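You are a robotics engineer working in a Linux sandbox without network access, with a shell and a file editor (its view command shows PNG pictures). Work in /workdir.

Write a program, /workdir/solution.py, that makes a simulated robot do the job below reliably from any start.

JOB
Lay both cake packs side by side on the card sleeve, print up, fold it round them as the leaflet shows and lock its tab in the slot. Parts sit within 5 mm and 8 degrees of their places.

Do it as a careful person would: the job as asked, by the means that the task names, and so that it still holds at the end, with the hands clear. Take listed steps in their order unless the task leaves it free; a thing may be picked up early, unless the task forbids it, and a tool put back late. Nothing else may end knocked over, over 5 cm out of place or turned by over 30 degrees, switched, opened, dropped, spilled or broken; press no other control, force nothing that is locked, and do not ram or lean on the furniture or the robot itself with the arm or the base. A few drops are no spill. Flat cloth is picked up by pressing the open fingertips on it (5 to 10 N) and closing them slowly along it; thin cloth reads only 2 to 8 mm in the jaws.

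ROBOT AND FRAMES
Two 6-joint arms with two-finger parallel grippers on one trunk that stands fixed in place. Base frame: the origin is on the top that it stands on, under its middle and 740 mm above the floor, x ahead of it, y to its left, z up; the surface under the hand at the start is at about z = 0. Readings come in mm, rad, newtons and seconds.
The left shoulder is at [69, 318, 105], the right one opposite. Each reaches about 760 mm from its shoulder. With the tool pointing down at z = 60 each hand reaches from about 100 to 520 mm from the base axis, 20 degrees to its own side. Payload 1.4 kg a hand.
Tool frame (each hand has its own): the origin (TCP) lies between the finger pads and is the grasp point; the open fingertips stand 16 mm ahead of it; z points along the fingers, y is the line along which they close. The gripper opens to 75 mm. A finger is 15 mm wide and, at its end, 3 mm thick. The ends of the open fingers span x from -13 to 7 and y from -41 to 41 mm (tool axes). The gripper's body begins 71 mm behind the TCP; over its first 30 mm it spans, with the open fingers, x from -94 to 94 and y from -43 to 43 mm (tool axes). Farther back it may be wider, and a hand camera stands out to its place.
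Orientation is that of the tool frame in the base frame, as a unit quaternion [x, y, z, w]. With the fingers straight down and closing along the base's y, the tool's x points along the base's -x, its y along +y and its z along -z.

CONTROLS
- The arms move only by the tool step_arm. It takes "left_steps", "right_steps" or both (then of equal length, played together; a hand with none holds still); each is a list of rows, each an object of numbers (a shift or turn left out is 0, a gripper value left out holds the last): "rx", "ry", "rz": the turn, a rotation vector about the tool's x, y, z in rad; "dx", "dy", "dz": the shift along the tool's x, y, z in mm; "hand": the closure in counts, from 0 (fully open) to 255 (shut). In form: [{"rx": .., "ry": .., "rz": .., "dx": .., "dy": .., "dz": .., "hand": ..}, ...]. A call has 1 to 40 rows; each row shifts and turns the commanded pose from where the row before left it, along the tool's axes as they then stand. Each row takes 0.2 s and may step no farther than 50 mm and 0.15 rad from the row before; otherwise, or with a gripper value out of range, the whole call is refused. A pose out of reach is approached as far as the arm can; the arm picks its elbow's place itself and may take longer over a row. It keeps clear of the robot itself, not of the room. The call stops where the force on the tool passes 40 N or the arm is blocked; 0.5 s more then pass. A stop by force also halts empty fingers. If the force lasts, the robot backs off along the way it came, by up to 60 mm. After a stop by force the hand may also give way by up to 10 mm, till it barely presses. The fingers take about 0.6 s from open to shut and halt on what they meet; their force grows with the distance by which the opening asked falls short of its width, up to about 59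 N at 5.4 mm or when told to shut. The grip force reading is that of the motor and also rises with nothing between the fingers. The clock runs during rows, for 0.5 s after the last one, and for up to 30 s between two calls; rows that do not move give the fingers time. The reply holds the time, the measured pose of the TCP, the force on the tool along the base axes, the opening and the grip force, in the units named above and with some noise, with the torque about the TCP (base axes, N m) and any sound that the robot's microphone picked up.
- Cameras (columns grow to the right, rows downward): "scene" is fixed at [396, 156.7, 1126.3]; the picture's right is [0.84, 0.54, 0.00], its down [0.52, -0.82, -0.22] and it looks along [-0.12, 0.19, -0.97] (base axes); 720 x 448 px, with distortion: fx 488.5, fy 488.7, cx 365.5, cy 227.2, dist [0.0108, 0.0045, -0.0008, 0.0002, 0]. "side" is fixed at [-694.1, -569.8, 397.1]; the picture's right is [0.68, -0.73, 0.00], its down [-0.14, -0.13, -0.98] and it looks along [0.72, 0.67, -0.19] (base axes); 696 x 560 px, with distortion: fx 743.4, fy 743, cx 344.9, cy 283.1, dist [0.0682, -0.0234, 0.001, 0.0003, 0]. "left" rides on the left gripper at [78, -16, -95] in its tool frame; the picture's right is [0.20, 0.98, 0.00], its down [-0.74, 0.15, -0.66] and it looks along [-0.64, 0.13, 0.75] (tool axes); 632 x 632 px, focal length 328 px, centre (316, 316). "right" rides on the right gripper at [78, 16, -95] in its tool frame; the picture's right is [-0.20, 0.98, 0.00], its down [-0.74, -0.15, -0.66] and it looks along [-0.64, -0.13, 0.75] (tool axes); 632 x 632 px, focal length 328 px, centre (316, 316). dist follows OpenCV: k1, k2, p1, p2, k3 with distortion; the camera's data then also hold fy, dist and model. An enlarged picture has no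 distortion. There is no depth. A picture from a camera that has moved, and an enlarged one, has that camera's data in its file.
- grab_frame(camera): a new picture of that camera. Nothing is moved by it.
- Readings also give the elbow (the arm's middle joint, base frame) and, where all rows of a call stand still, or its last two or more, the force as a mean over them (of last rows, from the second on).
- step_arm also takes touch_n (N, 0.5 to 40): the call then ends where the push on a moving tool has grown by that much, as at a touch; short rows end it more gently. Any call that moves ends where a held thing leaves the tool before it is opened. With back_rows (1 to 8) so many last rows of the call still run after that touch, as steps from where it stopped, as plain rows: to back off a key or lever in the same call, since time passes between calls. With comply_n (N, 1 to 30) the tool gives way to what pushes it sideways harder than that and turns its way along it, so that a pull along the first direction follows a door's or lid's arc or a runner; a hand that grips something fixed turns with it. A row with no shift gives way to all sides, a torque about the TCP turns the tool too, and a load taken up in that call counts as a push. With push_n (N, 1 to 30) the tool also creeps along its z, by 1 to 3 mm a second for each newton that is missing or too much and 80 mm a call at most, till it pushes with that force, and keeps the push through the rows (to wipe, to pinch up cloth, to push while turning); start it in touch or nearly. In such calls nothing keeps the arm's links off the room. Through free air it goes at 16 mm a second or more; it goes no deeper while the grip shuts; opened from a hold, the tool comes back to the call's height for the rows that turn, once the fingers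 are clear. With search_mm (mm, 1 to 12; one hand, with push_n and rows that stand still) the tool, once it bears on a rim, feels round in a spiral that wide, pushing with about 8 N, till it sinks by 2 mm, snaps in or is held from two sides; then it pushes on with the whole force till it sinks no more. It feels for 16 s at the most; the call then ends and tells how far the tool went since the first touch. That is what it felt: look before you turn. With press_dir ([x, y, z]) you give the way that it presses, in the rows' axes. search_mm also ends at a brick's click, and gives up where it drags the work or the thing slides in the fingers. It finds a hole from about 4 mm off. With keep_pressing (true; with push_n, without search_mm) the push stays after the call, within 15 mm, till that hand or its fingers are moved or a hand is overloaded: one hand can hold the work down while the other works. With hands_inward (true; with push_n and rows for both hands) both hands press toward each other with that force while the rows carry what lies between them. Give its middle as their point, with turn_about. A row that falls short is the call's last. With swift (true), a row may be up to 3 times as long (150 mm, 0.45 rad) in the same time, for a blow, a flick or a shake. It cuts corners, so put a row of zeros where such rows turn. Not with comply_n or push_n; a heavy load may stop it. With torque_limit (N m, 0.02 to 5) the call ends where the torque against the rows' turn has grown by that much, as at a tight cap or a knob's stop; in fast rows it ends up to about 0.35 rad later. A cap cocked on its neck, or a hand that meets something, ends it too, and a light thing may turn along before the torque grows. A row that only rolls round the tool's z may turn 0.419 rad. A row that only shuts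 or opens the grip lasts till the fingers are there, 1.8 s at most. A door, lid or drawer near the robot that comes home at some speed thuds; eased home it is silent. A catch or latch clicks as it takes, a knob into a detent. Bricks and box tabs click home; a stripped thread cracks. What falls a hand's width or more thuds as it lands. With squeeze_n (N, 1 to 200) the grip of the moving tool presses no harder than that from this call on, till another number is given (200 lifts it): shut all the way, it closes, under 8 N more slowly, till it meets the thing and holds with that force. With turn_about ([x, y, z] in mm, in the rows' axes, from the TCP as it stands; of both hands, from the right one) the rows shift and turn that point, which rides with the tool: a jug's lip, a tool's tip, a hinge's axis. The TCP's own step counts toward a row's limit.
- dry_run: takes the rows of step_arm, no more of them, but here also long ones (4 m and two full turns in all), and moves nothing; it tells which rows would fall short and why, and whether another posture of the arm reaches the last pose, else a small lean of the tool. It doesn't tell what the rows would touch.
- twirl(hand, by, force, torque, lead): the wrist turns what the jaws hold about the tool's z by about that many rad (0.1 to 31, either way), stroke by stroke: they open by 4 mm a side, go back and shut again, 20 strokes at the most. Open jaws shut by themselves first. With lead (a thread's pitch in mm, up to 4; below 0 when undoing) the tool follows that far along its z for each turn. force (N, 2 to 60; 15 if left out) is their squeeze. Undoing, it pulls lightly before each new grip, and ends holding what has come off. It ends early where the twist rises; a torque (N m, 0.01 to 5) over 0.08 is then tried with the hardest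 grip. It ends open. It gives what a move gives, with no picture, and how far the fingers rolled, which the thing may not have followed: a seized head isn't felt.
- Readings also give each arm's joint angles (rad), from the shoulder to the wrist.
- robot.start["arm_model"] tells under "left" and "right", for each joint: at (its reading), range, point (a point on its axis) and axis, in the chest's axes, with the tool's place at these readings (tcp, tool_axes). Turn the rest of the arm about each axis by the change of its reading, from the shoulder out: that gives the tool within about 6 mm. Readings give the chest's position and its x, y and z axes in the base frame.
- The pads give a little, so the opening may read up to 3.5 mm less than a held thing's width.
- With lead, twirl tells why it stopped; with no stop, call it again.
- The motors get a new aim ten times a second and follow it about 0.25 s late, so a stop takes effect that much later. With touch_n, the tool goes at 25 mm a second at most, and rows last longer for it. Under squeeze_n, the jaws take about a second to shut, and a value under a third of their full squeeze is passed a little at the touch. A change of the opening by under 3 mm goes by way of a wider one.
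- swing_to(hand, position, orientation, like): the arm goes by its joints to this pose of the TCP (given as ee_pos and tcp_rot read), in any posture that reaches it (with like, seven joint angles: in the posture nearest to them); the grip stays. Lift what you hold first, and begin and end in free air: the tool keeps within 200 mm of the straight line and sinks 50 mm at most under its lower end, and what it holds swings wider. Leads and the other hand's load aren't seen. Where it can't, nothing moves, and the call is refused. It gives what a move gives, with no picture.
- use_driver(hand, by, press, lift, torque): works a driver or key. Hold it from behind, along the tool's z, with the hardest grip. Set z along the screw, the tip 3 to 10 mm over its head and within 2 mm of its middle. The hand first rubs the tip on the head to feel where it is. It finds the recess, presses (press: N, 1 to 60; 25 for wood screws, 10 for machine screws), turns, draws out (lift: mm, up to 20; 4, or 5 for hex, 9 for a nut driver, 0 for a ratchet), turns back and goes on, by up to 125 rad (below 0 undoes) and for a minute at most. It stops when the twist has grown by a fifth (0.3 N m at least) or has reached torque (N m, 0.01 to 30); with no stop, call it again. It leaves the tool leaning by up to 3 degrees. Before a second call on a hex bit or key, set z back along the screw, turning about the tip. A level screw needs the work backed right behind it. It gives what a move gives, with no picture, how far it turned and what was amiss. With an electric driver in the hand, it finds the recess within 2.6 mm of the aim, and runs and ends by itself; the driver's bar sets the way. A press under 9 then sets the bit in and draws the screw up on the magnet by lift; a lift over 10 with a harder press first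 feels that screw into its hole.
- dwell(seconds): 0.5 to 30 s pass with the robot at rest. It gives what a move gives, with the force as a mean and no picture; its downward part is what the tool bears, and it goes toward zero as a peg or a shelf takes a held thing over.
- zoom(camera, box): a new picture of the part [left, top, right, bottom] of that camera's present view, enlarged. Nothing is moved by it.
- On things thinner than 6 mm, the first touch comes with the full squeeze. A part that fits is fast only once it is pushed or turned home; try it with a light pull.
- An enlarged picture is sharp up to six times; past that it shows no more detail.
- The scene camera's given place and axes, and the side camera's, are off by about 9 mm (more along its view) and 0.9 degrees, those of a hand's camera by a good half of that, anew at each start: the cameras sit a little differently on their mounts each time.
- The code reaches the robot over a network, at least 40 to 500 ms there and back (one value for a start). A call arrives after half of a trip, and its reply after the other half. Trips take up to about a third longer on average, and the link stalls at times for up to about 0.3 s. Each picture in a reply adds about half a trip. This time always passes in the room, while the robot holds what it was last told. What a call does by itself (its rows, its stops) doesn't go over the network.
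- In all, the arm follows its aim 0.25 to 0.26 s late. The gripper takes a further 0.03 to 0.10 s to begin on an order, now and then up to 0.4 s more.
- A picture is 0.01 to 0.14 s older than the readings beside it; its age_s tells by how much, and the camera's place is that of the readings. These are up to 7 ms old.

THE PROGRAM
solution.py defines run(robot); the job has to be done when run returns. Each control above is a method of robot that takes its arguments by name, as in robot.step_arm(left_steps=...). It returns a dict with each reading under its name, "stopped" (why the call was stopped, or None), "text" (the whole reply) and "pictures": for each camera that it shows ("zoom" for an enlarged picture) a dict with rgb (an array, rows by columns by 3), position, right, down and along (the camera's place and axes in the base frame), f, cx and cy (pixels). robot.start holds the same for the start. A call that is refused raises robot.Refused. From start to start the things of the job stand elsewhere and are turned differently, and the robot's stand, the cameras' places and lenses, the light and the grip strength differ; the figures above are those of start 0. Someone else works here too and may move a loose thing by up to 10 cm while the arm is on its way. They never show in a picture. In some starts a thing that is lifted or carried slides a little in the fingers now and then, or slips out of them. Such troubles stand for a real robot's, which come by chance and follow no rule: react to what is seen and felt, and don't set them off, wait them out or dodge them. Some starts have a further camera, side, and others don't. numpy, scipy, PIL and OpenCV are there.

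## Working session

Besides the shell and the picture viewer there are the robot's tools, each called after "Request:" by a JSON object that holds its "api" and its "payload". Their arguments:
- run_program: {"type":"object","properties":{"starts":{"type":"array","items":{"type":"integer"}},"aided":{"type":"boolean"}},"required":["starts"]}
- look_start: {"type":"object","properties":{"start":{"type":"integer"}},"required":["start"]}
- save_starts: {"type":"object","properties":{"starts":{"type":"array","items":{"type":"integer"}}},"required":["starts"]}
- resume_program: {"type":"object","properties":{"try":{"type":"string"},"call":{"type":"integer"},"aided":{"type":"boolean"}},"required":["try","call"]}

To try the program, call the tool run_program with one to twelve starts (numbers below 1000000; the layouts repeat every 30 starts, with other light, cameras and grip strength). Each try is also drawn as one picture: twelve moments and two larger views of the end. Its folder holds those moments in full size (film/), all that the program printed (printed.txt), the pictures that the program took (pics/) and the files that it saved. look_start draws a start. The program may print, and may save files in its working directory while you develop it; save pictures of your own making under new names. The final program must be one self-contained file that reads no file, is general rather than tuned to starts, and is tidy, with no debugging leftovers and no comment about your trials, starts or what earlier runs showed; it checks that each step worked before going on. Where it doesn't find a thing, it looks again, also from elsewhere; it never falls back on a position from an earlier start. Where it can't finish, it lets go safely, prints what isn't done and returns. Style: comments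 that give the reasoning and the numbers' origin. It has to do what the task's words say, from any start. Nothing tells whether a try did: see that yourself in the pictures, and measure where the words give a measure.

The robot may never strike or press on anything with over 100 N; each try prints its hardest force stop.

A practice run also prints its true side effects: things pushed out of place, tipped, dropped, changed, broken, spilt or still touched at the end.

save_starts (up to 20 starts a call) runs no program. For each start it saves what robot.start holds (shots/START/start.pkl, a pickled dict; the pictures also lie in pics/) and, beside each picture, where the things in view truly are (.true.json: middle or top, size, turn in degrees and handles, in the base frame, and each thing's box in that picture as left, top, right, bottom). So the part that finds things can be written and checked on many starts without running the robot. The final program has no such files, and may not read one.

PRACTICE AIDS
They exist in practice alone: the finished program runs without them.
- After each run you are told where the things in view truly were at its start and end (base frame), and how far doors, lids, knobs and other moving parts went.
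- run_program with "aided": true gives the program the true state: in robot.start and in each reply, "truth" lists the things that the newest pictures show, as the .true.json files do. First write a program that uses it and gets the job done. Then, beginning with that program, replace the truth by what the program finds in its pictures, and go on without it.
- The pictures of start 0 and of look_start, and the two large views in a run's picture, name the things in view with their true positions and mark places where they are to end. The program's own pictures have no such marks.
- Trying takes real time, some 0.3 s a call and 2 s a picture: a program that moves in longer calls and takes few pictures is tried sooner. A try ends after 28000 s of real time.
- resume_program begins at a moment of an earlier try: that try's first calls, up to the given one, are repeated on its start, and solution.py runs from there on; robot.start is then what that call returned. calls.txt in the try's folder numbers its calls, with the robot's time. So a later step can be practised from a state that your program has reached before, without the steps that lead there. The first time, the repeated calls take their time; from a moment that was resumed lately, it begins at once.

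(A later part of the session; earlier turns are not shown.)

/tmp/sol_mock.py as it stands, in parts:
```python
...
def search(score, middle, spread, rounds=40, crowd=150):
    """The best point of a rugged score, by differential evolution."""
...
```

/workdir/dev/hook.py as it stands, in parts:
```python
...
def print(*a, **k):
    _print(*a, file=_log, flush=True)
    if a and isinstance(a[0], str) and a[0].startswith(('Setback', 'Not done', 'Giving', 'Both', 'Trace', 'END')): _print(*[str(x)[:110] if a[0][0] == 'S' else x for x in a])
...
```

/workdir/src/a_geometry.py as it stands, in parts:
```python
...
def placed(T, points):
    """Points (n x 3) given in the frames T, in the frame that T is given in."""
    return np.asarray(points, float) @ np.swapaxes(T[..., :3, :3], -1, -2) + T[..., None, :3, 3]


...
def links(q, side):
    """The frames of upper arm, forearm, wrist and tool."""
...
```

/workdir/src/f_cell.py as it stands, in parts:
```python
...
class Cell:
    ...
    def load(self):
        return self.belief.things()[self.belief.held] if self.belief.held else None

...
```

Request:
{"api": "run_program", "payload": {"starts": [114,115,116], "aided": true}}

```text
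start 114: the program ran to its end; ended at 42 s after 42 calls; force stops 0; side effects: none; picture: runs/076_start114/film.png
truly, at the start (base frame, mm): card sleeve middle [239.0, 244.0, 1.0], turned 131.0 degrees; cake pack middle [264.0, 397.0, 20.0], turned -53.0 degrees; cake pack middle [372.0, 430.0, 20.0], turned -41.0 degrees; card sleeve tab wall middle [86.0, 418.0, 8.0], turned to 20.0 degrees (shut 90.0, open 0.0); twin pack leaflet middle [361.0, -6.0, 133.0], turned -145.0 degrees; card sleeve top panel middle [135.0, 362.0, 1.0], turned to -0.0 degrees (shut 90.0, open 0.0); card sleeve side wall middle [184.0, 306.0, 1.0], turned to -0.0 degrees (shut 90.0, open 0.0)
truly, at the end (base frame, mm): card sleeve middle [239.0, 244.0, 1.0], turned 131.0 degrees; cake pack middle [264.0, 397.0, 20.0], turned -53.0 degrees; cake pack middle [372.0, 430.0, 20.0], turned -41.0 degrees; card sleeve tab wall middle [86.0, 418.0, 8.0], turned to 20.0 degrees (shut 90.0, open 0.0); twin pack leaflet middle [361.0, -6.0, 133.0], turned -145.0 degrees; card sleeve top panel middle [135.0, 362.0, 1.0], turned to -0.0 degrees (shut 90.0, open 0.0); card sleeve side wall middle [184.0, 306.0, 1.0], turned to -0.0 degrees (shut 90.0, open 0.0)
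truly, parts that move: card sleeve tab wall turns from 90 (shut) to 0 (open) degrees: 20 at the start, 20 to 20 on the way, 20 at the end; card sleeve top panel turns from 90 (shut) to 0 (open) degrees: -0 at the start, -0 to -0 on the way, -0 at the end; card sleeve side wall turns from 90 (shut) to 0 (open) degrees: -0 at the start, -0 to -0 on the way, -0 at the end
200 -4:+0.0/+0.0(0.9s,0.8s) -1:-0.4/-0.4(1.4s,0.8s) -2.5:+0.1/+0.1(1.3s,0.9s) -1.5:-0.5/-0.5(1.3s,0.9s) -0.6:+0.1/+0.1(0.8s,0.8s) -3.3:-0.5/-0.5(0.9s,0.8s) -1:+0.5/+0.5(0.9s,0.8s) -2:+0.4/+0.4(1.3s,0.8s) 1:-0.6/-0.6(0.9s,0.9s) -1:+0.4/+0.4(0.8s,0.8s)
5 -4:-0.8/-0.8(1.3s,0.9s) -1:+0.2/+0.2(0.8s,0.9s) -2.5:-0.3/-0.3(1.3s,0.9s) -1.5:-1.4/-1.0(1.3s,0.9s) -0.6:-0.4/-0.4(0.8s,0.9s) -3.3:-0.1/-0.1(1.3s,0.9s) -1:+0.9/+0.9(0.8s,0.9s) -2:+2.9/-0.1(1.4s,0.8s) 1:-0.2/-0.2(1.3s,0.9s) -1:+0.8/+0.8(0.9s,0.8s)

start 115: the program ran to its end; ended at 43 s after 42 calls; force stops 0; side effects: none; picture: runs/076_start115/film.png
truly, at the start (base frame, mm): card sleeve middle [128.0, 188.0, 1.0], turned -169.0 degrees; cake pack middle [286.0, 320.0, 20.0], turned 121.0 degrees; cake pack middle [371.0, 451.0, 20.0], turned 163.0 degrees; twin pack leaflet middle [414.0, 54.0, 133.0], turned -119.0 degrees; card sleeve side wall middle [47.0, 172.0, 1.0], turned to -0.0 degrees (shut 90.0, open 0.0)
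truly, at the end (base frame, mm): card sleeve middle [128.0, 188.0, 1.0], turned -169.0 degrees; cake pack middle [286.0, 320.0, 20.0], turned 121.0 degrees; cake pack middle [371.0, 451.0, 20.0], turned 163.0 degrees; twin pack leaflet middle [414.0, 54.0, 133.0], turned -119.0 degrees; card sleeve side wall middle [47.0, 172.0, 1.0], turned to -0.0 degrees (shut 90.0, open 0.0)
truly, parts that move: card sleeve side wall turns from 90 (shut) to 0 (open) degrees: -0 at the start, -0 to -0 on the way, -0 at the end
200 -4:-0.1/-0.1(1.1s,0.7s) -1:-0.5/-0.5(1.4s,0.8s) -2.5:-0.3/-0.3(1.3s,0.8s) -1.5:+0.1/+0.1(1.3s,0.8s) -0.6:+0.7/+0.7(0.8s,0.9s) -3.3:+0.0/+0.0(1.2s,0.8s) -1:-0.1/-0.1(1.3s,0.8s) -2:-0.2/-0.2(1.3s,0.9s) 1:-0.2/-0.2(1.3s,0.8s) -1:+0.8/+0.8(0.8s,0.8s)
5 -4:-0.1/-0.1(1.1s,0.8s) -1:+0.0/+0.0(1.8s,0.8s) -2.5:-1.7/-0.5(0.8s,1.3s) -1.5:+4.0/+3.7(1.3s,1.5s) -0.6:-1.6/+0.0(0.8s,1.3s) -3.3:-0.6/-0.6(0.9s,0.8s) -1:+0.4/+0.4(0.8s,0.8s) -2:+0.3/+0.3(1.4s,0.8s) 1:-0.7/-0.7(0.8s,0.8s) -1:+0.3/+0.3(0.8s,0.8s)

start 116: the program ran to its end; ended at 45 s after 42 calls; force stops 0; side effects: none; picture: runs/076_start116/film.png
truly, at the start (base frame, mm): card sleeve middle [254.0, 256.0, 1.0], turned -133.0 degrees; cake pack middle [336.0, 441.0, 20.0], turned -1.0 degrees; cake pack middle [455.0, 540.0, 20.0], turned 152.0 degrees; twin pack leaflet middle [395.0, 62.0, 133.0], turned -121.0 degrees; card sleeve side wall middle [197.0, 196.0, 1.0], turned to -0.0 degrees (shut 90.0, open 0.0); card sleeve top panel middle [145.0, 142.0, 1.0], turned to -0.0 degrees (shut 90.0, open 0.0); card sleeve tab wall middle [95.0, 88.0, 8.0], turned to 20.0 degrees (shut 90.0, open 0.0)
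truly, at the end (base frame, mm): card sleeve middle [254.0, 256.0, 1.0], turned -133.0 degrees; cake pack middle [336.0, 441.0, 20.0], turned -1.0 degrees; cake pack middle [455.0, 540.0, 20.0], turned 152.0 degrees; twin pack leaflet middle [395.0, 62.0, 133.0], turned -121.0 degrees; card sleeve side wall middle [197.0, 196.0, 1.0], turned to -0.0 degrees (shut 90.0, open 0.0); card sleeve top panel middle [145.0, 142.0, 1.0], turned to -0.0 degrees (shut 90.0, open 0.0); card sleeve tab wall middle [95.0, 88.0, 8.0], turned to 20.0 degrees (shut 90.0, open 0.0)
truly, parts that move: card sleeve side wall turns from 90 (shut) to 0 (open) degrees: -0 at the start, -0 to -0 on the way, -0 at the end; card sleeve top panel turns from 90 (shut) to 0 (open) degrees: -0 at the start, -0 to -0 on the way, -0 at the end; card sleeve tab wall turns from 90 (shut) to 0 (open) degrees: 20 at the start, 20 to 20 on the way, 20 at the end
200 -4:+0.0/+0.0(1.1s,0.9s) -1:+0.0/+0.0(1.4s,0.9s) -2.5:-0.5/-0.5(0.9s,0.9s) -1.5:+0.0/+0.0(1.4s,0.9s) -0.6:+0.6/+0.6(0.9s,0.8s) -3.3:-0.1/-0.1(1.4s,0.9s) -1:+0.9/+0.9(1.0s,0.8s) -2:-0.1/-0.1(1.4s,0.9s) 1:-0.1/-0.1(1.4s,0.9s) -1:-0.1/-0.1(1.7s,0.9s)
5 -4:+0.0/+0.0(0.9s,0.9s) -1:+0.8/+0.8(1.4s,0.9s) -2.5:-0.7/-0.7(1.4s,0.9s) -1.5:-0.3/-0.3(1.4s,0.9s) -0.6:+0.3/+0.3(0.9s,0.9s) -3.3:-0.4/-0.4(1.4s,0.9s) -1:+0.6/+0.6(0.9s,0.9s) -2:-1.4/-0.4(1.4s,0.9s) 1:-0.5/-0.5(1.4s,0.9s) -1:+0.5/+0.5(0.9s,0.9s)
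```

```bash
cd /workdir; cp bak/final_075.py solution.py
```

```text
(no output)
```

```bash
cd /workdir; for d in runs/074_*; do echo -n "${d: -3} "; grep "'pinched', 0\|< crease\|square \[0\]\|^END" $d/log.txt | sed 's/.*w\([0-9.]*\) miss.* T\[[^]]*\] f\(\[[^]]*\]\).*/\1\2/; s/END.* T\[[^]]*\] f\(\[[^]]*\]\).*| B.*/end \1/' | tr '\n' ' '; grep -c "dbg tab" $d/log.txt | tr '\n' ' ';  grep -c "dbg missed" $d/log.txt; done; sed -n '/> crease/,/< crease/p' runs/074_start113/log.txt | cut -c1-230
```

```text
102 1.2[15, 12, 24] 74.7[37, 26, 65] 0.0[95, 76, 65] end [88, 91, 88] 5 0
103 173 dbg ('pinched', 0) B[208.8  -0.2  89.2] A[210.1  -0.2  88.1] w1.7 miss2.1 FNone T[417 496 124] tilt1 f[16, 13, 22] P(30.8,-2.7,22/90 tilt1) P(-19.4,-0.2,22/89 tilt1) 75.0[34, 29, 66] 0.0[95, 78, 66] end [87, 93, 87] 7 0
104 1.6[17, 13, 21] 75.1[40, 25, 66] 0.0[95, 76, 66] end [87, 93, 88] 7 0
106 1.5[16, 13, 23] 75.0[30, 26, 70] 0.0[90, 80, 70] end [85, 94, 86] 3 0
110 1.6[14, 12, 25] 75.0[29, 30, 69] 0.0[83, 88, 69] end [83, 97, 84] 4 0
111 1.4[18, 12, 19] 75.1[46, 15, 68] 0.0[95, 77, 68] end [89, 91, 89] 5 0
112 1.7[16, 13, 23] 74.9[31, 30, 68] 0.0[90, 82, 68] end [83, 96, 84] 6 0
113 0.9[15, 12, 21] 74.9[27, 36, 69] 0.0[77, 94, 69] end [83, 97, 84] 3 0
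114 1.5[14, 12, 25] 75.0[40, 26, 68] 0.0[95, 76, 68] end [84, 96, 82] 8 2
115 1.6[15, 14, 23] 75.0[36, 28, 66] 0.0[94, 78, 66] end [87, 93, 89] 4 0
116 1.6[17, 13, 22] 74.9[34, 30, 65] 0.0[95, 77, 65] end [83, 96, 84] 6 0
117 1.7[16, 13, 22] 75.0[30, 33, 66] 0.0[92, 80, 66] end [88, 92, 87] 4 0
170 > crease [666s]
171 travel miss 1.5 lag [ -4.2   9.4 -12.   10.9  -5.5  -9.1] head [-1  1 -1  1 -1 -1] err [-1.   8.4 -9.4  8.3 -1.5 -3.5]
173 see hand [0] ok[0] no[] [66  0  0]/[66  0  0] 0.2s jump[-1.9 -1.2 -2.8] B[465 451 120] f[ 0  0 18] P(34.8,-0.5,22/90) P(-19.4,-0.7,22/89)
        T[473 459 119] f[0, 0, 17] P(-18.8,-1.0,22/90) P(34.9,-1.0,22/90)
173 dbg ('astride', 62) B[259.2  -1.3  29.8] A[276.5  -1.6  10.1] w26.2 miss2.2 FNone T[473 459 119] f[0, 0, 17] P(-18.8,-1.0,22/90) P(34.9,-1.0,22/90)
177 settle 6.0 -> 4.7 in 3
181 dbg ('astride', 18) B[189.5   2.5  94.9] A[199.7   2.5  85.7] w13.7 miss15.0 FNone T[485 440 119] f[14, 11, 23] P(-13.9,-0.3,22/90) P(39.8,-0.4,22/90 tilt1)
183 dbg ('pinched', 0) B[194.7   3.   90.4] A[195.3   3.   89.8] w0.9 miss14.5 FNone T[486 439 119] f[15, 12, 21] P(-13.9,-0.3,22/90) P(39.8,-0.4,22/90 tilt1)
197 > see_folds [755s]
198 travel miss 1.7 lag [-5.4  4.  -2.2  3.3 -2.7 -5.9] head [-1  1 -1  1 -1 -1] err [-2.   2.1  1.5  0.2  0.2 -0.1]
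199 see hand [0, 1, 2] ok[0, 1, 2] no[] [115  51  42]/[119  63  42] 0.6s jump[21.9  4.9  0.5] B[478 432 117] f[27 36 69] P(27.6,-0.1,22/89) P(-14.6,-0.1,22/90)
        T[486 439 116] f[27, 36, 69] P(-14.8,-0.6,22/90) P(34.9,0.8,22/90)
199 < see_folds B[46.7 49.5 83.4] A[ 83.6  -3.1 122. ] w74.9 miss1.7 FNone T[486 439 116] f[27, 36, 69] P(-14.8,-0.6,22/90) P(34.9,0.8,22/90)
199 < crease B[46.7 49.5 83.4] A[ 83.6  -3.1 122. ] w74.9 miss1.7 FNone T[486 439 116] f[27, 36, 69] P(-14.8,-0.6,22/90) P(34.9,0.8,22/90)
```

```bash
cd /workdir; cat > /tmp/f.py <<'EOF'
import pickle,sys,numpy as np
exec(open('src/a_geometry.py').read())
np.set_printoptions(precision=1,suppress=True,linewidth=200)
L,F=pickle.load(open(sys.argv[1]+'/lag.pkl','rb'))
for n,side,q,aim,f,t in F:
    if int(sys.argv[2])<=n<=int(sys.argv[3]):
        tip=lambda q: placed(links(q,side)[-1],[[0,0,16]])[0]
        print(n,'q',q*57.3,'lag',(aim-q)*1e3,'tip',tip(q),'d',tip(aim)-tip(q),f)
EOF
python3 /tmp/f.py runs/074_start113 171 186; grep -h "settle" runs/07[24]_*/log.txt | awk '{ if ($5>3.2 && $7>0) print }' | sort -k5 -n | tail -20; grep -h "settle" runs/07[24]_*/log.txt | wc -l
```

```text
171 q [-73.2  43.6  76.5  41.2  30.4 -15.8] lag [ -4.2   9.4 -12.   10.9  -5.5  -9.1] tip [337.7 697.3  44.3] d [-1.2  1.5 -0.7] [1.1, -1.7, -0.6]
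172 q [-73.3  45.7  78.8  37.   29.9 -16.1] lag [-3.2  9.6 -5.6  4.2 -2.7 -4.7] tip [337.8 697.4  20.5] d [-1.2  0.8 -2.7] [0.0, -2.2, 1.2]
174 q [-72.2  43.8  82.9  33.4  32.  -14.8] lag [ 7.8 -6.1 -1.2 14.3 -3.4  0.5] tip [341.  689.3  13.8] d [ 2.8 -4.2  3.2] [-1.9, 1.1, -0.5]
175 q [-72.1  43.5  83.3  33.   32.2 -14.8] lag [ 11.8  -2.2 -10.6  43.3 -22.8  -0.4] tip [341.5 688.9  13.9] d [ 4.9 -9.7  6. ] [-0.9, -0.1, 0.0]
176 q [-72.1  43.9  82.4  34.3  32.2 -15.3] lag [ 15.4   0.5  -8.1  42.6 -33.4   6.9] tip [341.5 688.5  14.1] d [  7.  -12.5   6.1] [-2.5, 0.1, -1.8]
177 q [-72.   43.5  83.   33.6  32.3 -15. ] lag [ 18.2  -2.5  -8.   55.5 -45.9   8.5] tip [341.7 688.2  14.5] d [  8.4 -16.3   8.9] [-2.7, 5.3, 0.1]
178 q [-71.1  39.2  89.9  25.1  35.8 -11.3] lag [ 45.8  -0.6  11.2  62.1 -85.4  21.7] tip [343.1 686.9  14.2] d [ 19.  -35.6   7.4] [-7.4, 6.2, 1.1]
179 q [-71.2  39.1  90.2  24.5  37.3 -11.4] lag [  40.3   -0.1   -1.5   83.2 -123.2   25.7] tip [340.8 690.5  10.5] d [ 20.3 -37.9  14.8] [-4.3, 7.2, -3.5]
180 q [-64.6  26.6  90.9  34.7  38.4  -8.2] lag [-0.3 -5.9 -9.2 16.  -1.2 -5.5] tip [371.9 632.8  90.7] d [-0.4 -0.5  4.4] [-1.1, -1.2, -1.2]
182 q [-64.6  26.5  91.   34.7  38.7  -8.3] lag [ -0.6  -2.7 -11.4  15.9  -7.4  -3.5] tip [371.3 633.   90.5] d [ 0.2 -0.6  4.5] [-0.4, 1.3, -0.2]
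184 q [-55.9  17.4 107.6  16.5  63.5 -16.6] lag [ -1.6  -1.4  -8.1   2.1   8.6 -19.4] tip [371.6 635.2  49.5] d [-0.8  4.1  2.6] [-0.5, -2.5, 0.2]
185 q [-40.5  10.4 120.6   1.   95.2 -26.8] lag [ -6.2  -6.6   0.8  -6.3  10.7 -17.3] tip [381.9 622.9  50.8] d [-2.8  4.7  4.2] [2.1, 2.1, 0.9]
186 q [-24.5  23.1 134.3 -41.8 131.5 -55. ] lag [ -8.7   1.3   4.8  -3.6   2.9 -12.2] tip [390.2 613.2  41.2] d [-4.4  2.7 -0.7] [-0.6, 0.0, 1.2]
109 settle 3.3 -> 3.3 in 3
24 settle 3.6 -> 3.4 in 3
171 settle 2.5 -> 3.9 in 3
28 settle 2.0 -> 4.1 in 3
177 settle 6.0 -> 4.7 in 3
24 settle 6.7 -> 6.4 in 3
204 settle 11.4 -> 20.6 in 3
634
```

View /workdir/runs/074_start113/ov173.jpg

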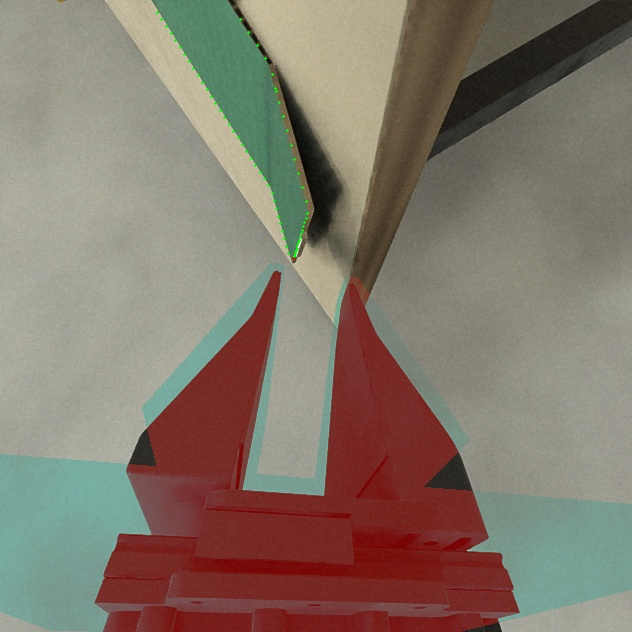

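```bash
cd /workdir; cat > dev/presses.py <<'EOF'
import sys,re,numpy as np
R=[]
for d in sys.argv[1:]:
    try: L=open(d+'/log.txt').read().split('\n')
    except: continue
    prev=None
    for l in L:
        m=re.match(r'(\d+) dbg tab \[([^\]]*)\] true \[([^\]]*)\].* w([\d.]+) .*f\[([^\]]*)\](.*)',l)
        if m:
            x,z,aim=map(float,m[2].split()); tx,tz=map(float,m[3].split()); f=list(map(int,m[5].split(',')))
            prev=(x,z,tx,tz,f[0]) if z<7.5 and abs(aim-x)<.8 and z>1.8 else None
        m=re.search(r'f\[(\d+), (\d+), (\d+)\]',l)
        if prev and m and ('dbg missed' in l or '< tuck_in' in l):
            f=np.radians(np.cumsum(list(map(int,m.groups())))); ex=60.5+np.cos(f)@[43.6,106.9,44]
            R.append(prev+('missed' in l,ex,int(m[1]),int(m[3])-int(m[1]))); prev=None
R=np.array(R,float); np.set_printoptions(precision=1,suppress=True)
print(len(R),'presses, missed',R[:,5].sum(),'true-belief x',(R[:,2]-R[:,0]).mean(),(R[:,2]-R[:,0]).std())
for lo,hi in [(-49,-46.7),(-46.7,-46.3),(-46.3,-45.9),(-45.9,-45.5),(-45.5,-43)]:
    k=(R[:,0]>=lo)&(R[:,0]<hi); ok=k&(R[:,5]==0)
    print(lo,hi,k.sum(),'missed',R[k,5].sum(),'drift',np.round([(R[k,6]-R[k,2]).mean(),(R[k,6]-R[k,2]).std()],1),'tab-side',R[ok,8])
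for lo,hi in [(0,3.5),(3.5,4.5),(4.5,5.5),(5.5,6.5),(6.5,7.5)]:
    k=(R[:,1]>=lo)&(R[:,1]<hi); print('z',lo,hi,k.sum(),'missed',R[k,5].sum(), 'dside',(R[k,7]-R[k,4]))
print(R[R[:,5]==1])
EOF
python3 dev/presses.py runs/06[0-9]_* runs/07[0-4]_*; ls runs/074_start110/pics | sed -n '1,200p' | tr '\n' ' ' | cut -c1-100; grep -n "pinched" runs/073*/log.txt | cut -c1-150 | head -20
```

```text
000_left.json 000_left.png 000_right.json 000_right.png 000_scene.json 000_scene.png 000_side.json 0
9:154 dbg ('pinched', 0) B[209.4   0.1  89.5] A[210.4   0.1  88.8] w1.2 miss2.5 FNone T[376 461 120] f[14, 12, 25] P(-20.6,0.3,22/89) P(35.0,0.6,22/90
10:156 dbg ('pinched', (30, 28, 65)) B[140.    0.9 133.1] A[141.1   0.9 133.8] w1.2 miss1.5 FNone T[376 461 120] f[30, 18, 74] P(-20.1,1.2,22/89) P(35
11:158 dbg ('pinched', (48, 42, 62)) B[ 70.9   1.4 152. ] A[ 71.4   1.4 153.1] w1.2 miss3.2 FNone T[377 461 120] f[44, 34, 74] P(-20.6,0.3,22/89) P(35
12:160 dbg ('pinched', (62, 49, 52)) B[ 20.4   0.2 147.1] A[ 20.7   0.2 148.3] w1.2 miss1.6 FNone T[378 461 120] f[49, 54, 61] P(-20.6,0.3,22/89) P(35
13:162 dbg ('pinched', (74, 53, 38)) B[-13.9   0.1 134.1] A[-13.6   0.1 135.2] w1.2 miss1.3 FNone T[378 461 120] f[51, 70, 44] P(-20.6,0.3,22/89) P(34
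14:164 dbg ('pinched', (85, 55, 25)) B[-39.8  -0.  120.6] A[-39.5  -0.  121.8] w1.2 miss2.2 FNone T[378 460 120] f[58, 78, 30] P(-19.7,-0.2,22/89) P(3
15:166 dbg ('pinched', (60, 45, 58)) B[ 32.6   0.3 147.7] A[ 33.    0.3 148.8] w1.2 miss1.4 FNone T[378 460 120] f[46, 51, 66] P(-20.6,0.3,22/89) P(35
16:168 dbg ('pinched', (40, 28, 88)) B[110.9   0.2 136.2] A[111.4   0.2 137.3] w1.2 miss1.5 FNone T[369 475 119] f[30, 38, 86] P(-19.2,0.4,22/89) P(35
17:170 dbg ('pinched', (20, 12, 113)) B[171.9  -0.3  85.3] A[172.5  -0.3  86.3] w1.2 miss0.8 FNone T[368 477 119] f[9, 24, 111] P(-20.1,0.9,22/89) P(3
18:172 dbg ('pinched', (1, 1, 135)) B[192.6  -0.5  22.4] A[193.4  -0.6  23.3] w1.2 miss1.4 FNone T[369 478 119] f[1, -1, 138] P(-20.1,0.9,22/89) P(35.
19:174 dbg ('pinched', 1) B[167.7  -4.7   8.9] A[193.2  -4.4  14. ] w26.0 miss9.3 FNone T[368 479 119] f[0, 0, 160] P(-20.1,0.9,22/89) P(34.5,0.3,22/9
20:176 dbg ('pinched', 2) B[177.   -1.9  20.8] A[202.5  -1.8  25.6] w26.0 miss5.6 FNone T[368 479 119] f[0, 0, 131] P(-20.1,0.9,22/89) P(34.5,0.3,22/9
21:178 dbg ('pinched', 3) B[194.7  -0.5  21.8] A[219.8  -0.5  28.6] w26.0 miss2.7 FNone T[368 478 119] f[3, 6, 92] P(-19.2,0.4,22/89) P(35.4,-0.2,22/9
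22:180 dbg ('pinched', (14, 10, 92)) B[179.1  -1.2  73.2] A[202.4  -1.1  84.8] w26.0 miss2.9 FNone T[368 478 119] f[7, 12, 86] P(-19.2,0.4,22/89) P(35
23:182 dbg ('pinched', (26, 20, 85)) B[148.6   0.4 108.2] A[168.2   0.6 125.3] w26.0 miss1.7 FNone T[368 478 119] f[7, 12, 86] P(-19.2,0.4,22/89) P(35
24:184 dbg ('pinched', (38, 28, 79.0)) B[111.5  -0.6 128.9] A[126.4  -0.5 150.2] w26.0 miss0.8 FNone T[368 478 119] f[7, 12, 86] P(-19.2,0.4,22/89) P(
45:205 dbg ('pinched', 0) B[197.5   0.2  63.9] A[199.    0.2  64.3] w1.6 miss1.1 FNone T[368 480 119] f[7, 12, 86] P(-19.2,0.4,22/89) P(35.8,0.7,22/90
46:207 dbg ('pinched', (30, 28, 65)) B[139.4   0.4 132.4] A[140.7   0.4 133.3] w1.6 miss1.8 FNone T[369 480 119] f[27, 32, 64] P(-19.2,0.4,22/89) P(35
47:209 dbg ('pinched', (48, 42, 62)) B[ 66.    2.1 149.3] A[ 66.8   2.1 150.7] w1.6 miss3.2 FNone T[370 480 119] f[47, 45, 60] P(-18.7,1.2,22/90) P(35
48:211 dbg ('pinched', (62, 49, 52)) B[ 20.3   2.6 143.7] A[ 20.8   2.6 145.2] w1.6 miss3.5 FNone T[370 477 120] f[59, 51, 53] P(-19.2,0.7,22/89) P(35Traceback (most recent call last):
  File "/workdir/dev/presses.py", line 10, in <module>
    x,z,aim=map(float,m[2].split()); tx,tz=map(float,m[3].split()); f=list(map(int,m[5].split(',')))
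    ^^^^^^^
ValueError: not enough values to unpack (expected 3, got 2)
```

```bash
cd /workdir; python3 dev/presses.py runs/06[4-9]_* runs/07[0-4]_*; sed -n '5,16p' runs/073*/log.txt | cut -c1-120;  python3 - <<'EOF'
import cv2,glob,numpy as np
d=glob.glob('/workdir/runs/073*')[0]
fs=sorted(glob.glob(d+'/pics/*left.png')); print([f.split('/')[-1] for f in fs][:14])
EOF
```

```text
47 presses, missed 7.0 true-belief x 0.10638297872340441 1.2765319132977928
-49 -46.7 14 missed 5.0 drift [-0.5  0.5] tab-side [ 0.  0. -1.  0. -1. -1. -1.  0.  0.]
-46.7 -46.3 12 missed 1.0 drift [-0.4  0.5] tab-side [ 1.  0.  1.  1.  0. -1.  0.  0.  0.  1. -1.]
-46.3 -45.9 8 missed 0.0 drift [-0.5  0.9] tab-side [ 1. -1.  0.  2.  0.  0.  1. -2.]
-45.9 -45.5 6 missed 0.0 drift [-0.7  0.3] tab-side [1. 0. 0. 1. 1. 0.]
-45.5 -43 7 missed 1.0 drift [-0.8  0.7] tab-side [ 1.  1.  0. -1.  0.  2.]
z 0 3.5 11 missed 0.0 dside [1. 0. 0. 0. 0. 1. 0. 0. 0. 0. 1.]
z 3.5 4.5 11 missed 1.0 dside [ 1. -1.  0.  1.  0.  0.  0.  0.  0.  0.  1.]
z 4.5 5.5 17 missed 5.0 dside [ 0.  0.  1.  1.  0.  0.  1.  1. -1.  1.  0.  1.  0.  0. -7.  1.  1.]
z 5.5 6.5 6 missed 1.0 dside [0. 0. 1. 1. 1. 1.]
z 6.5 7.5 2 missed 0.0 dside [1. 1.]
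[[-46.8   5.4 -46.4   4.9  84.    1.  -47.2  84.    0. ]
 [-46.5   4.6 -48.1   6.5  88.    1.  -48.7  88.   -2. ]
 [-46.9   6.  -55.    7.3  88.    1.  -55.5  88.  -12. ]
 [-46.8   5.1 -46.5   4.2  83.    1.  -48.   82.   -1. ]
 [-46.8   4.3 -46.9   3.6  84.    1.  -47.9  84.   -1. ]
 [-46.8   5.3 -46.5   4.7  89.    1.  -48.   82.   -1. ]
 [-45.3   4.5 -44.8   4.   82.    1.  -44.9  83.    3. ]]
        T[372 468 120] f[0, 0, 20] P(-20.1,1.2,22/89) P(35.5,1.5,22/90)
147 dbg ('astride', 62) B[262.6   1.   31.4] A[279.9   0.9  12. ] w26.0 miss2.8 FNone T[372 468 120] f[0, 0, 20] P(-20.1
148 settle 1.0 -> 1.0 in 0
152 dbg ('astride', 18) B[204.9  -0.4  93.8] A[215.7  -0.3  85.1] w13.9 miss2.8 FNone T[372 467 120] f[15, 12, 25] P(-20
154 dbg ('pinched', 0) B[209.4   0.1  89.5] A[210.4   0.1  88.8] w1.2 miss2.5 FNone T[376 461 120] f[14, 12, 25] P(-20.6
156 dbg ('pinched', (30, 28, 65)) B[140.    0.9 133.1] A[141.1   0.9 133.8] w1.2 miss1.5 FNone T[376 461 120] f[30, 18, 
158 dbg ('pinched', (48, 42, 62)) B[ 70.9   1.4 152. ] A[ 71.4   1.4 153.1] w1.2 miss3.2 FNone T[377 461 120] f[44, 34, 
160 dbg ('pinched', (62, 49, 52)) B[ 20.4   0.2 147.1] A[ 20.7   0.2 148.3] w1.2 miss1.6 FNone T[378 461 120] f[49, 54, 
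162 dbg ('pinched', (74, 53, 38)) B[-13.9   0.1 134.1] A[-13.6   0.1 135.2] w1.2 miss1.3 FNone T[378 461 120] f[51, 70, 
164 dbg ('pinched', (85, 55, 25)) B[-39.8  -0.  120.6] A[-39.5  -0.  121.8] w1.2 miss2.2 FNone T[378 460 120] f[58, 78, 
166 dbg ('pinched', (60, 45, 58)) B[ 32.6   0.3 147.7] A[ 33.    0.3 148.8] w1.2 miss1.4 FNone T[378 460 120] f[46, 51, 
168 dbg ('pinched', (40, 28, 88)) B[110.9   0.2 136.2] A[111.4   0.2 137.3] w1.2 miss1.5 FNone T[369 475 119] f[30, 38, 
['173_left.png', '177_left.png', '182_left.png', '184_left.png', '186_left.png', '188_left.png', '191_left.png', '193_left.png', '195_left.png', '197_left.png', '199_left.png', '201_left.png', '203_left.png', '205_left.png']
```

```bash
cd /workdir; python3 - <<'EOF'
import cv2,glob,numpy as np
d=glob.glob('/workdir/runs/073*')[0]
ims=[cv2.resize(cv2.imread(f'{d}/pics/{n}_left.png'),(420,420)) for n in (184,186,188,191,193,195)]
cv2.imwrite('view/mid.png',np.vstack([np.hstack(ims[:3]),np.hstack(ims[3:])]))
EOF
```

```text
(no output)
```

View /workdir/view/mid.png

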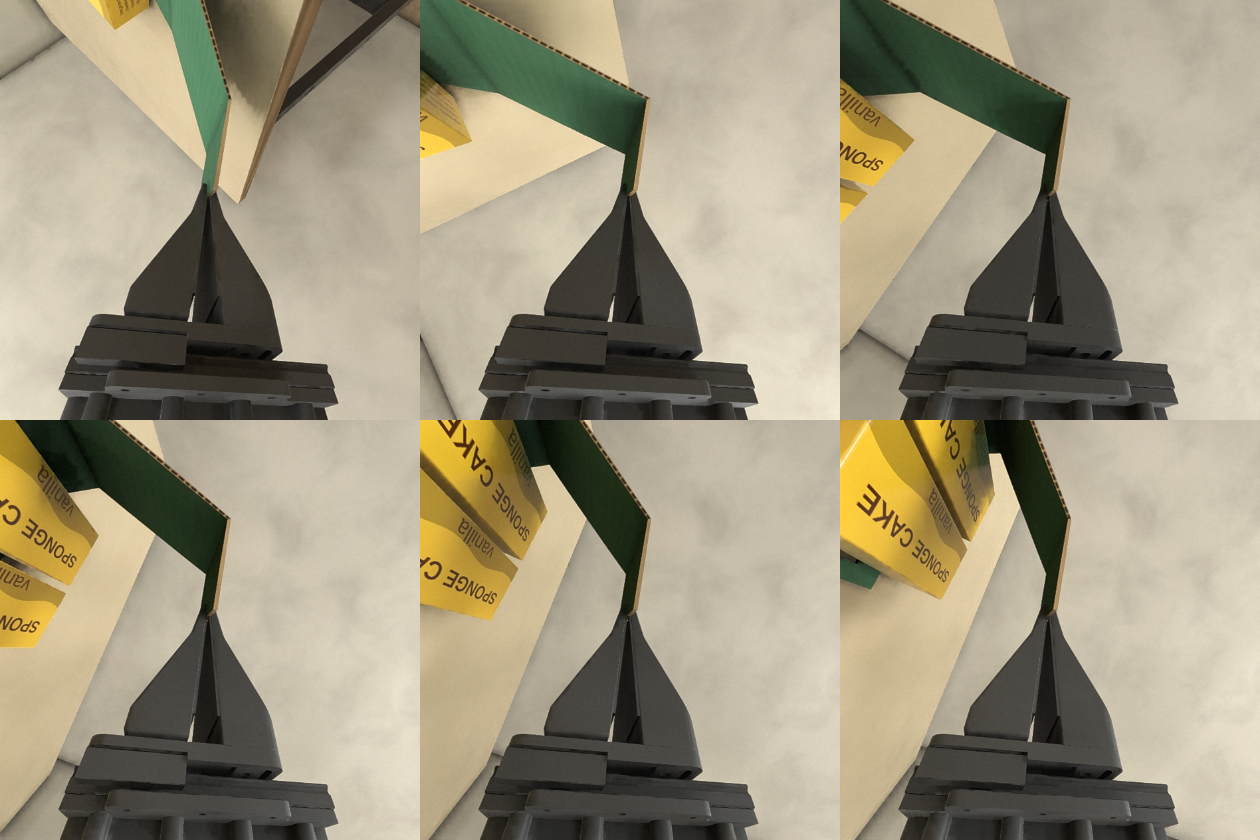

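```bash
cd /workdir; cat > dev/ys.py <<'EOF'
import sys,re,numpy as np
rows=[]
for d in sys.argv[1:]:
    try: L=open(d+'/log.txt').read().split('\n')
    except: continue
    o={}
    for l in L:
        for k,t in (('< lay_packs','lay'),('< snug_packs','snug'),('< crease','cre'),('square [1]','open'),('END','end')):
            if k in l:
                m=re.search(r'T\[[^\]]*\]( tilt\d+)? f\[([^\]]*)\]([^|]*)',l)
                if m: o[t]=sorted((float(a),float(b)) for a,b in re.findall(r'P\((-?[\d.]+),(-?[\d.]+)',m.group(3)))
    if len(o)==5 and all(len(v)==2 for v in o.values()):
        e=np.array(o['end'])-[[-17.5,0],[32.5,0]]; rows.append((np.hypot(*e.T).max(),d[-12:],o))
rows.sort(key=lambda r:-r[0]); print(len(rows),np.round([r[0] for r in rows],1))
for e,d,o in rows[:8]: print(d,'%.1f'%e,' '.join(f"{k}:{v[0][1]:.1f},{v[1][1]:.1f}" for k,v in o.items()),o['end'])
for a,b in (('lay','snug'),('snug','cre'),('cre','open'),('open','end')):
    D=np.array([np.array(o[b])-o[a] for _,_,o in rows])[:,:,1]; print(a,b,D.mean(0).round(2),D.std(0).round(2))
D=np.array([o['lay'] for _,_,o in rows])[:,:,1]; print('lay',D.mean(0).round(2),D.std(0).round(2))
EOF
python3 dev/ys.py runs/06[4-9]_* runs/07[0-4]_*; ls dev; grep -h "see hand" runs/074_*/log.txt | grep -v "ok\[0, 1, 2\]" | grep -c . 
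```

```text
40 [4.7 3.6 3.5 3.4 3.2 3.2 3.1 3.  3.  2.9 2.9 2.8 2.6 2.5 2.5 2.4 2.4 2.4
 2.4 2.4 2.4 2.4 2.3 2.2 2.2 2.2 2.2 2.1 2.1 2.1 2.  1.9 1.9 1.9 1.9 1.7
 1.6 1.5 1.5 1.4]
074_start111 4.7 lay:-1.3,-1.1 snug:-3.6,-1.2 cre:-4.1,-0.7 open:-4.1,0.2 end:-4.1,0.2 [(-19.7, -4.1), (30.1, 0.2)]
/065_start78 3.6 lay:0.6,-0.8 snug:0.0,-0.8 cre:-0.3,-2.3 open:-0.3,-1.6 end:-0.3,-2.9 [(-15.6, -0.3), (34.7, -2.9)]
/066_start88 3.5 lay:1.1,1.5 snug:0.9,1.5 cre:1.7,2.1 open:1.5,2.5 end:2.0,2.9 [(-15.1, 2.0), (34.5, 2.9)]
/066_start94 3.4 lay:-2.5,0.6 snug:-3.4,0.6 cre:-2.5,1.5 open:-2.5,1.5 end:-3.4,1.1 [(-17.5, -3.4), (33.1, 1.1)]
/066_start92 3.2 lay:-0.3,-0.7 snug:0.2,-0.7 cre:-0.3,-0.7 open:0.2,-0.7 end:-0.8,-2.1 [(-18.3, -0.8), (34.9, -2.1)]
074_start117 3.2 lay:-0.6,-0.1 snug:-1.4,-0.1 cre:-1.5,-0.6 open:-1.5,-0.6 end:-3.0,-1.5 [(-18.5, -3.0), (30.8, -1.5)]
074_start112 3.1 lay:-0.2,0.8 snug:-1.1,0.8 cre:-1.0,1.3 open:-0.6,1.3 end:-1.4,1.3 [(-14.7, -1.4), (35.3, 1.3)]
074_start116 3.0 lay:-0.2,-0.9 snug:-0.5,-0.9 cre:-0.1,-0.9 open:-0.1,-1.4 end:-1.1,-1.1 [(-14.7, -1.1), (34.5, -1.1)]
lay snug [-0.23  0.03] [0.67 0.15]
snug cre [0.25 0.09] [0.67 0.78]
cre open [ 0.08 -0.12] [0.48 0.49]
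open end [-0.03  0.01] [0.59 0.54]
lay [-0.37 -0.07] [1.03 0.92]
build.sh
cal1.py
cal2.py
cal3.py
cal4.py
cal_006_start29.pkl
ck.py
e1.py
e10.py
e11.py
e12.py
e13.py
e14.py
e15.py
e16.py
e17.py
e18.py
e19.py
e2.py
e20.py
e21.py
e22.py
e23.py
e24.py
e3.py
e4.py
e5.py
e6.py
e7.py
e8.py
e9.py
ed.py
ekf.py
final.sh
hook.py
kin.py
kin0.py
last.sh
leaf.py
lib0.py
lib1.py
lib2.py
lk.sh
lk2.sh
log.sh
m.png
mock.py
mont.py
nips.py
ortho.py
ov_arm.py
overview.py
p1.py
p2.py
packs.sh
ph.py
plan.py
poses_006_start29.pkl
presses.py
px.py
py.py
r61.py
r_swing.py
replay.py
res.py
rp.py
rp2.py
rp3.py
rp4.py
rp5.py
survey.pkl
survey.py
t.py
t_guard.py
t_guard2.py
t_k.py
t_lock.py
t_plan.py
t_route.py
t_see.py
t_strokes.py
t_survey.py
tips.py
v73.png
vis0.py
x_guard.py
x_reach.py
x_rot.py
ybias.py
ys.py
282
```

View /workdir/runs/074_start115/ov150.jpg

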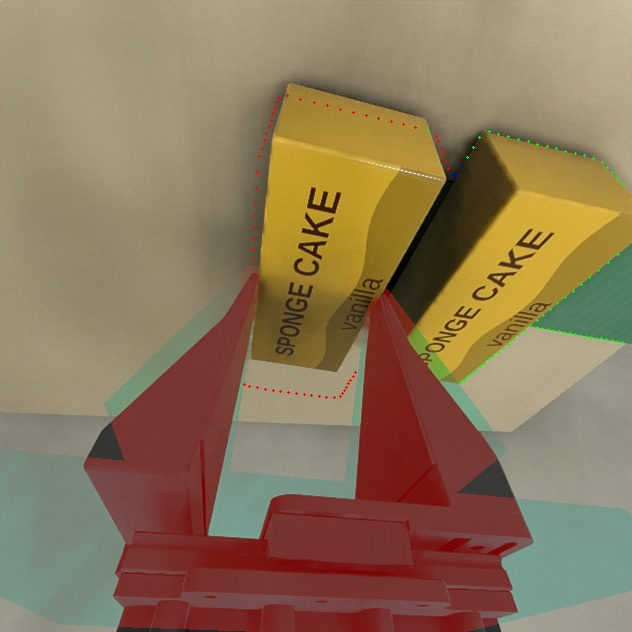

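```bash
cd /workdir; cmp solution.py bak/final_075.py && echo same; diff -r src bak/src_075 && echo srcsame; wc -l src/*.py; ls dev runs | tail -80
```

```text
same
srcsame
   182 src/a_geometry.py
   261 src/b_things.py
   378 src/c_belief.py
   403 src/d_plans.py
   113 src/e_motion.py
   294 src/f_cell.py
   515 src/g_job.py
  2146 total
059_start63
060_start63
061_start63
062_start72
062_start73
062_start74
062_start75
062_start76
062_start77
062_start78
062_start79
062_start80
062_start81
062_start82
062_start83
063_start0
064_start75
065_start73
065_start75
065_start76
065_start78
065_start84
065_start85
066_start86
066_start87
066_start88
066_start89
066_start90
066_start91
066_start92
066_start93
066_start94
066_start95
066_start96
066_start97
067_start93
068_start93
069_start93
070_start93
071_start93
072_start100
072_start101
072_start102
072_start103
072_start104
072_start105
072_start106
072_start107
072_start108
072_start109
072_start98
072_start99
073_start102
074_start102
074_start103
074_start104
074_start106
074_start110
074_start111
074_start112
074_start113
074_start114
074_start115
074_start116
074_start117
075_start210
075_start211
075_start212
075_start213
075_start214
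075_start215
075_start216
075_start217
075_start218
075_start219
075_start220
075_start221
076_start114
076_start115
076_start116
```

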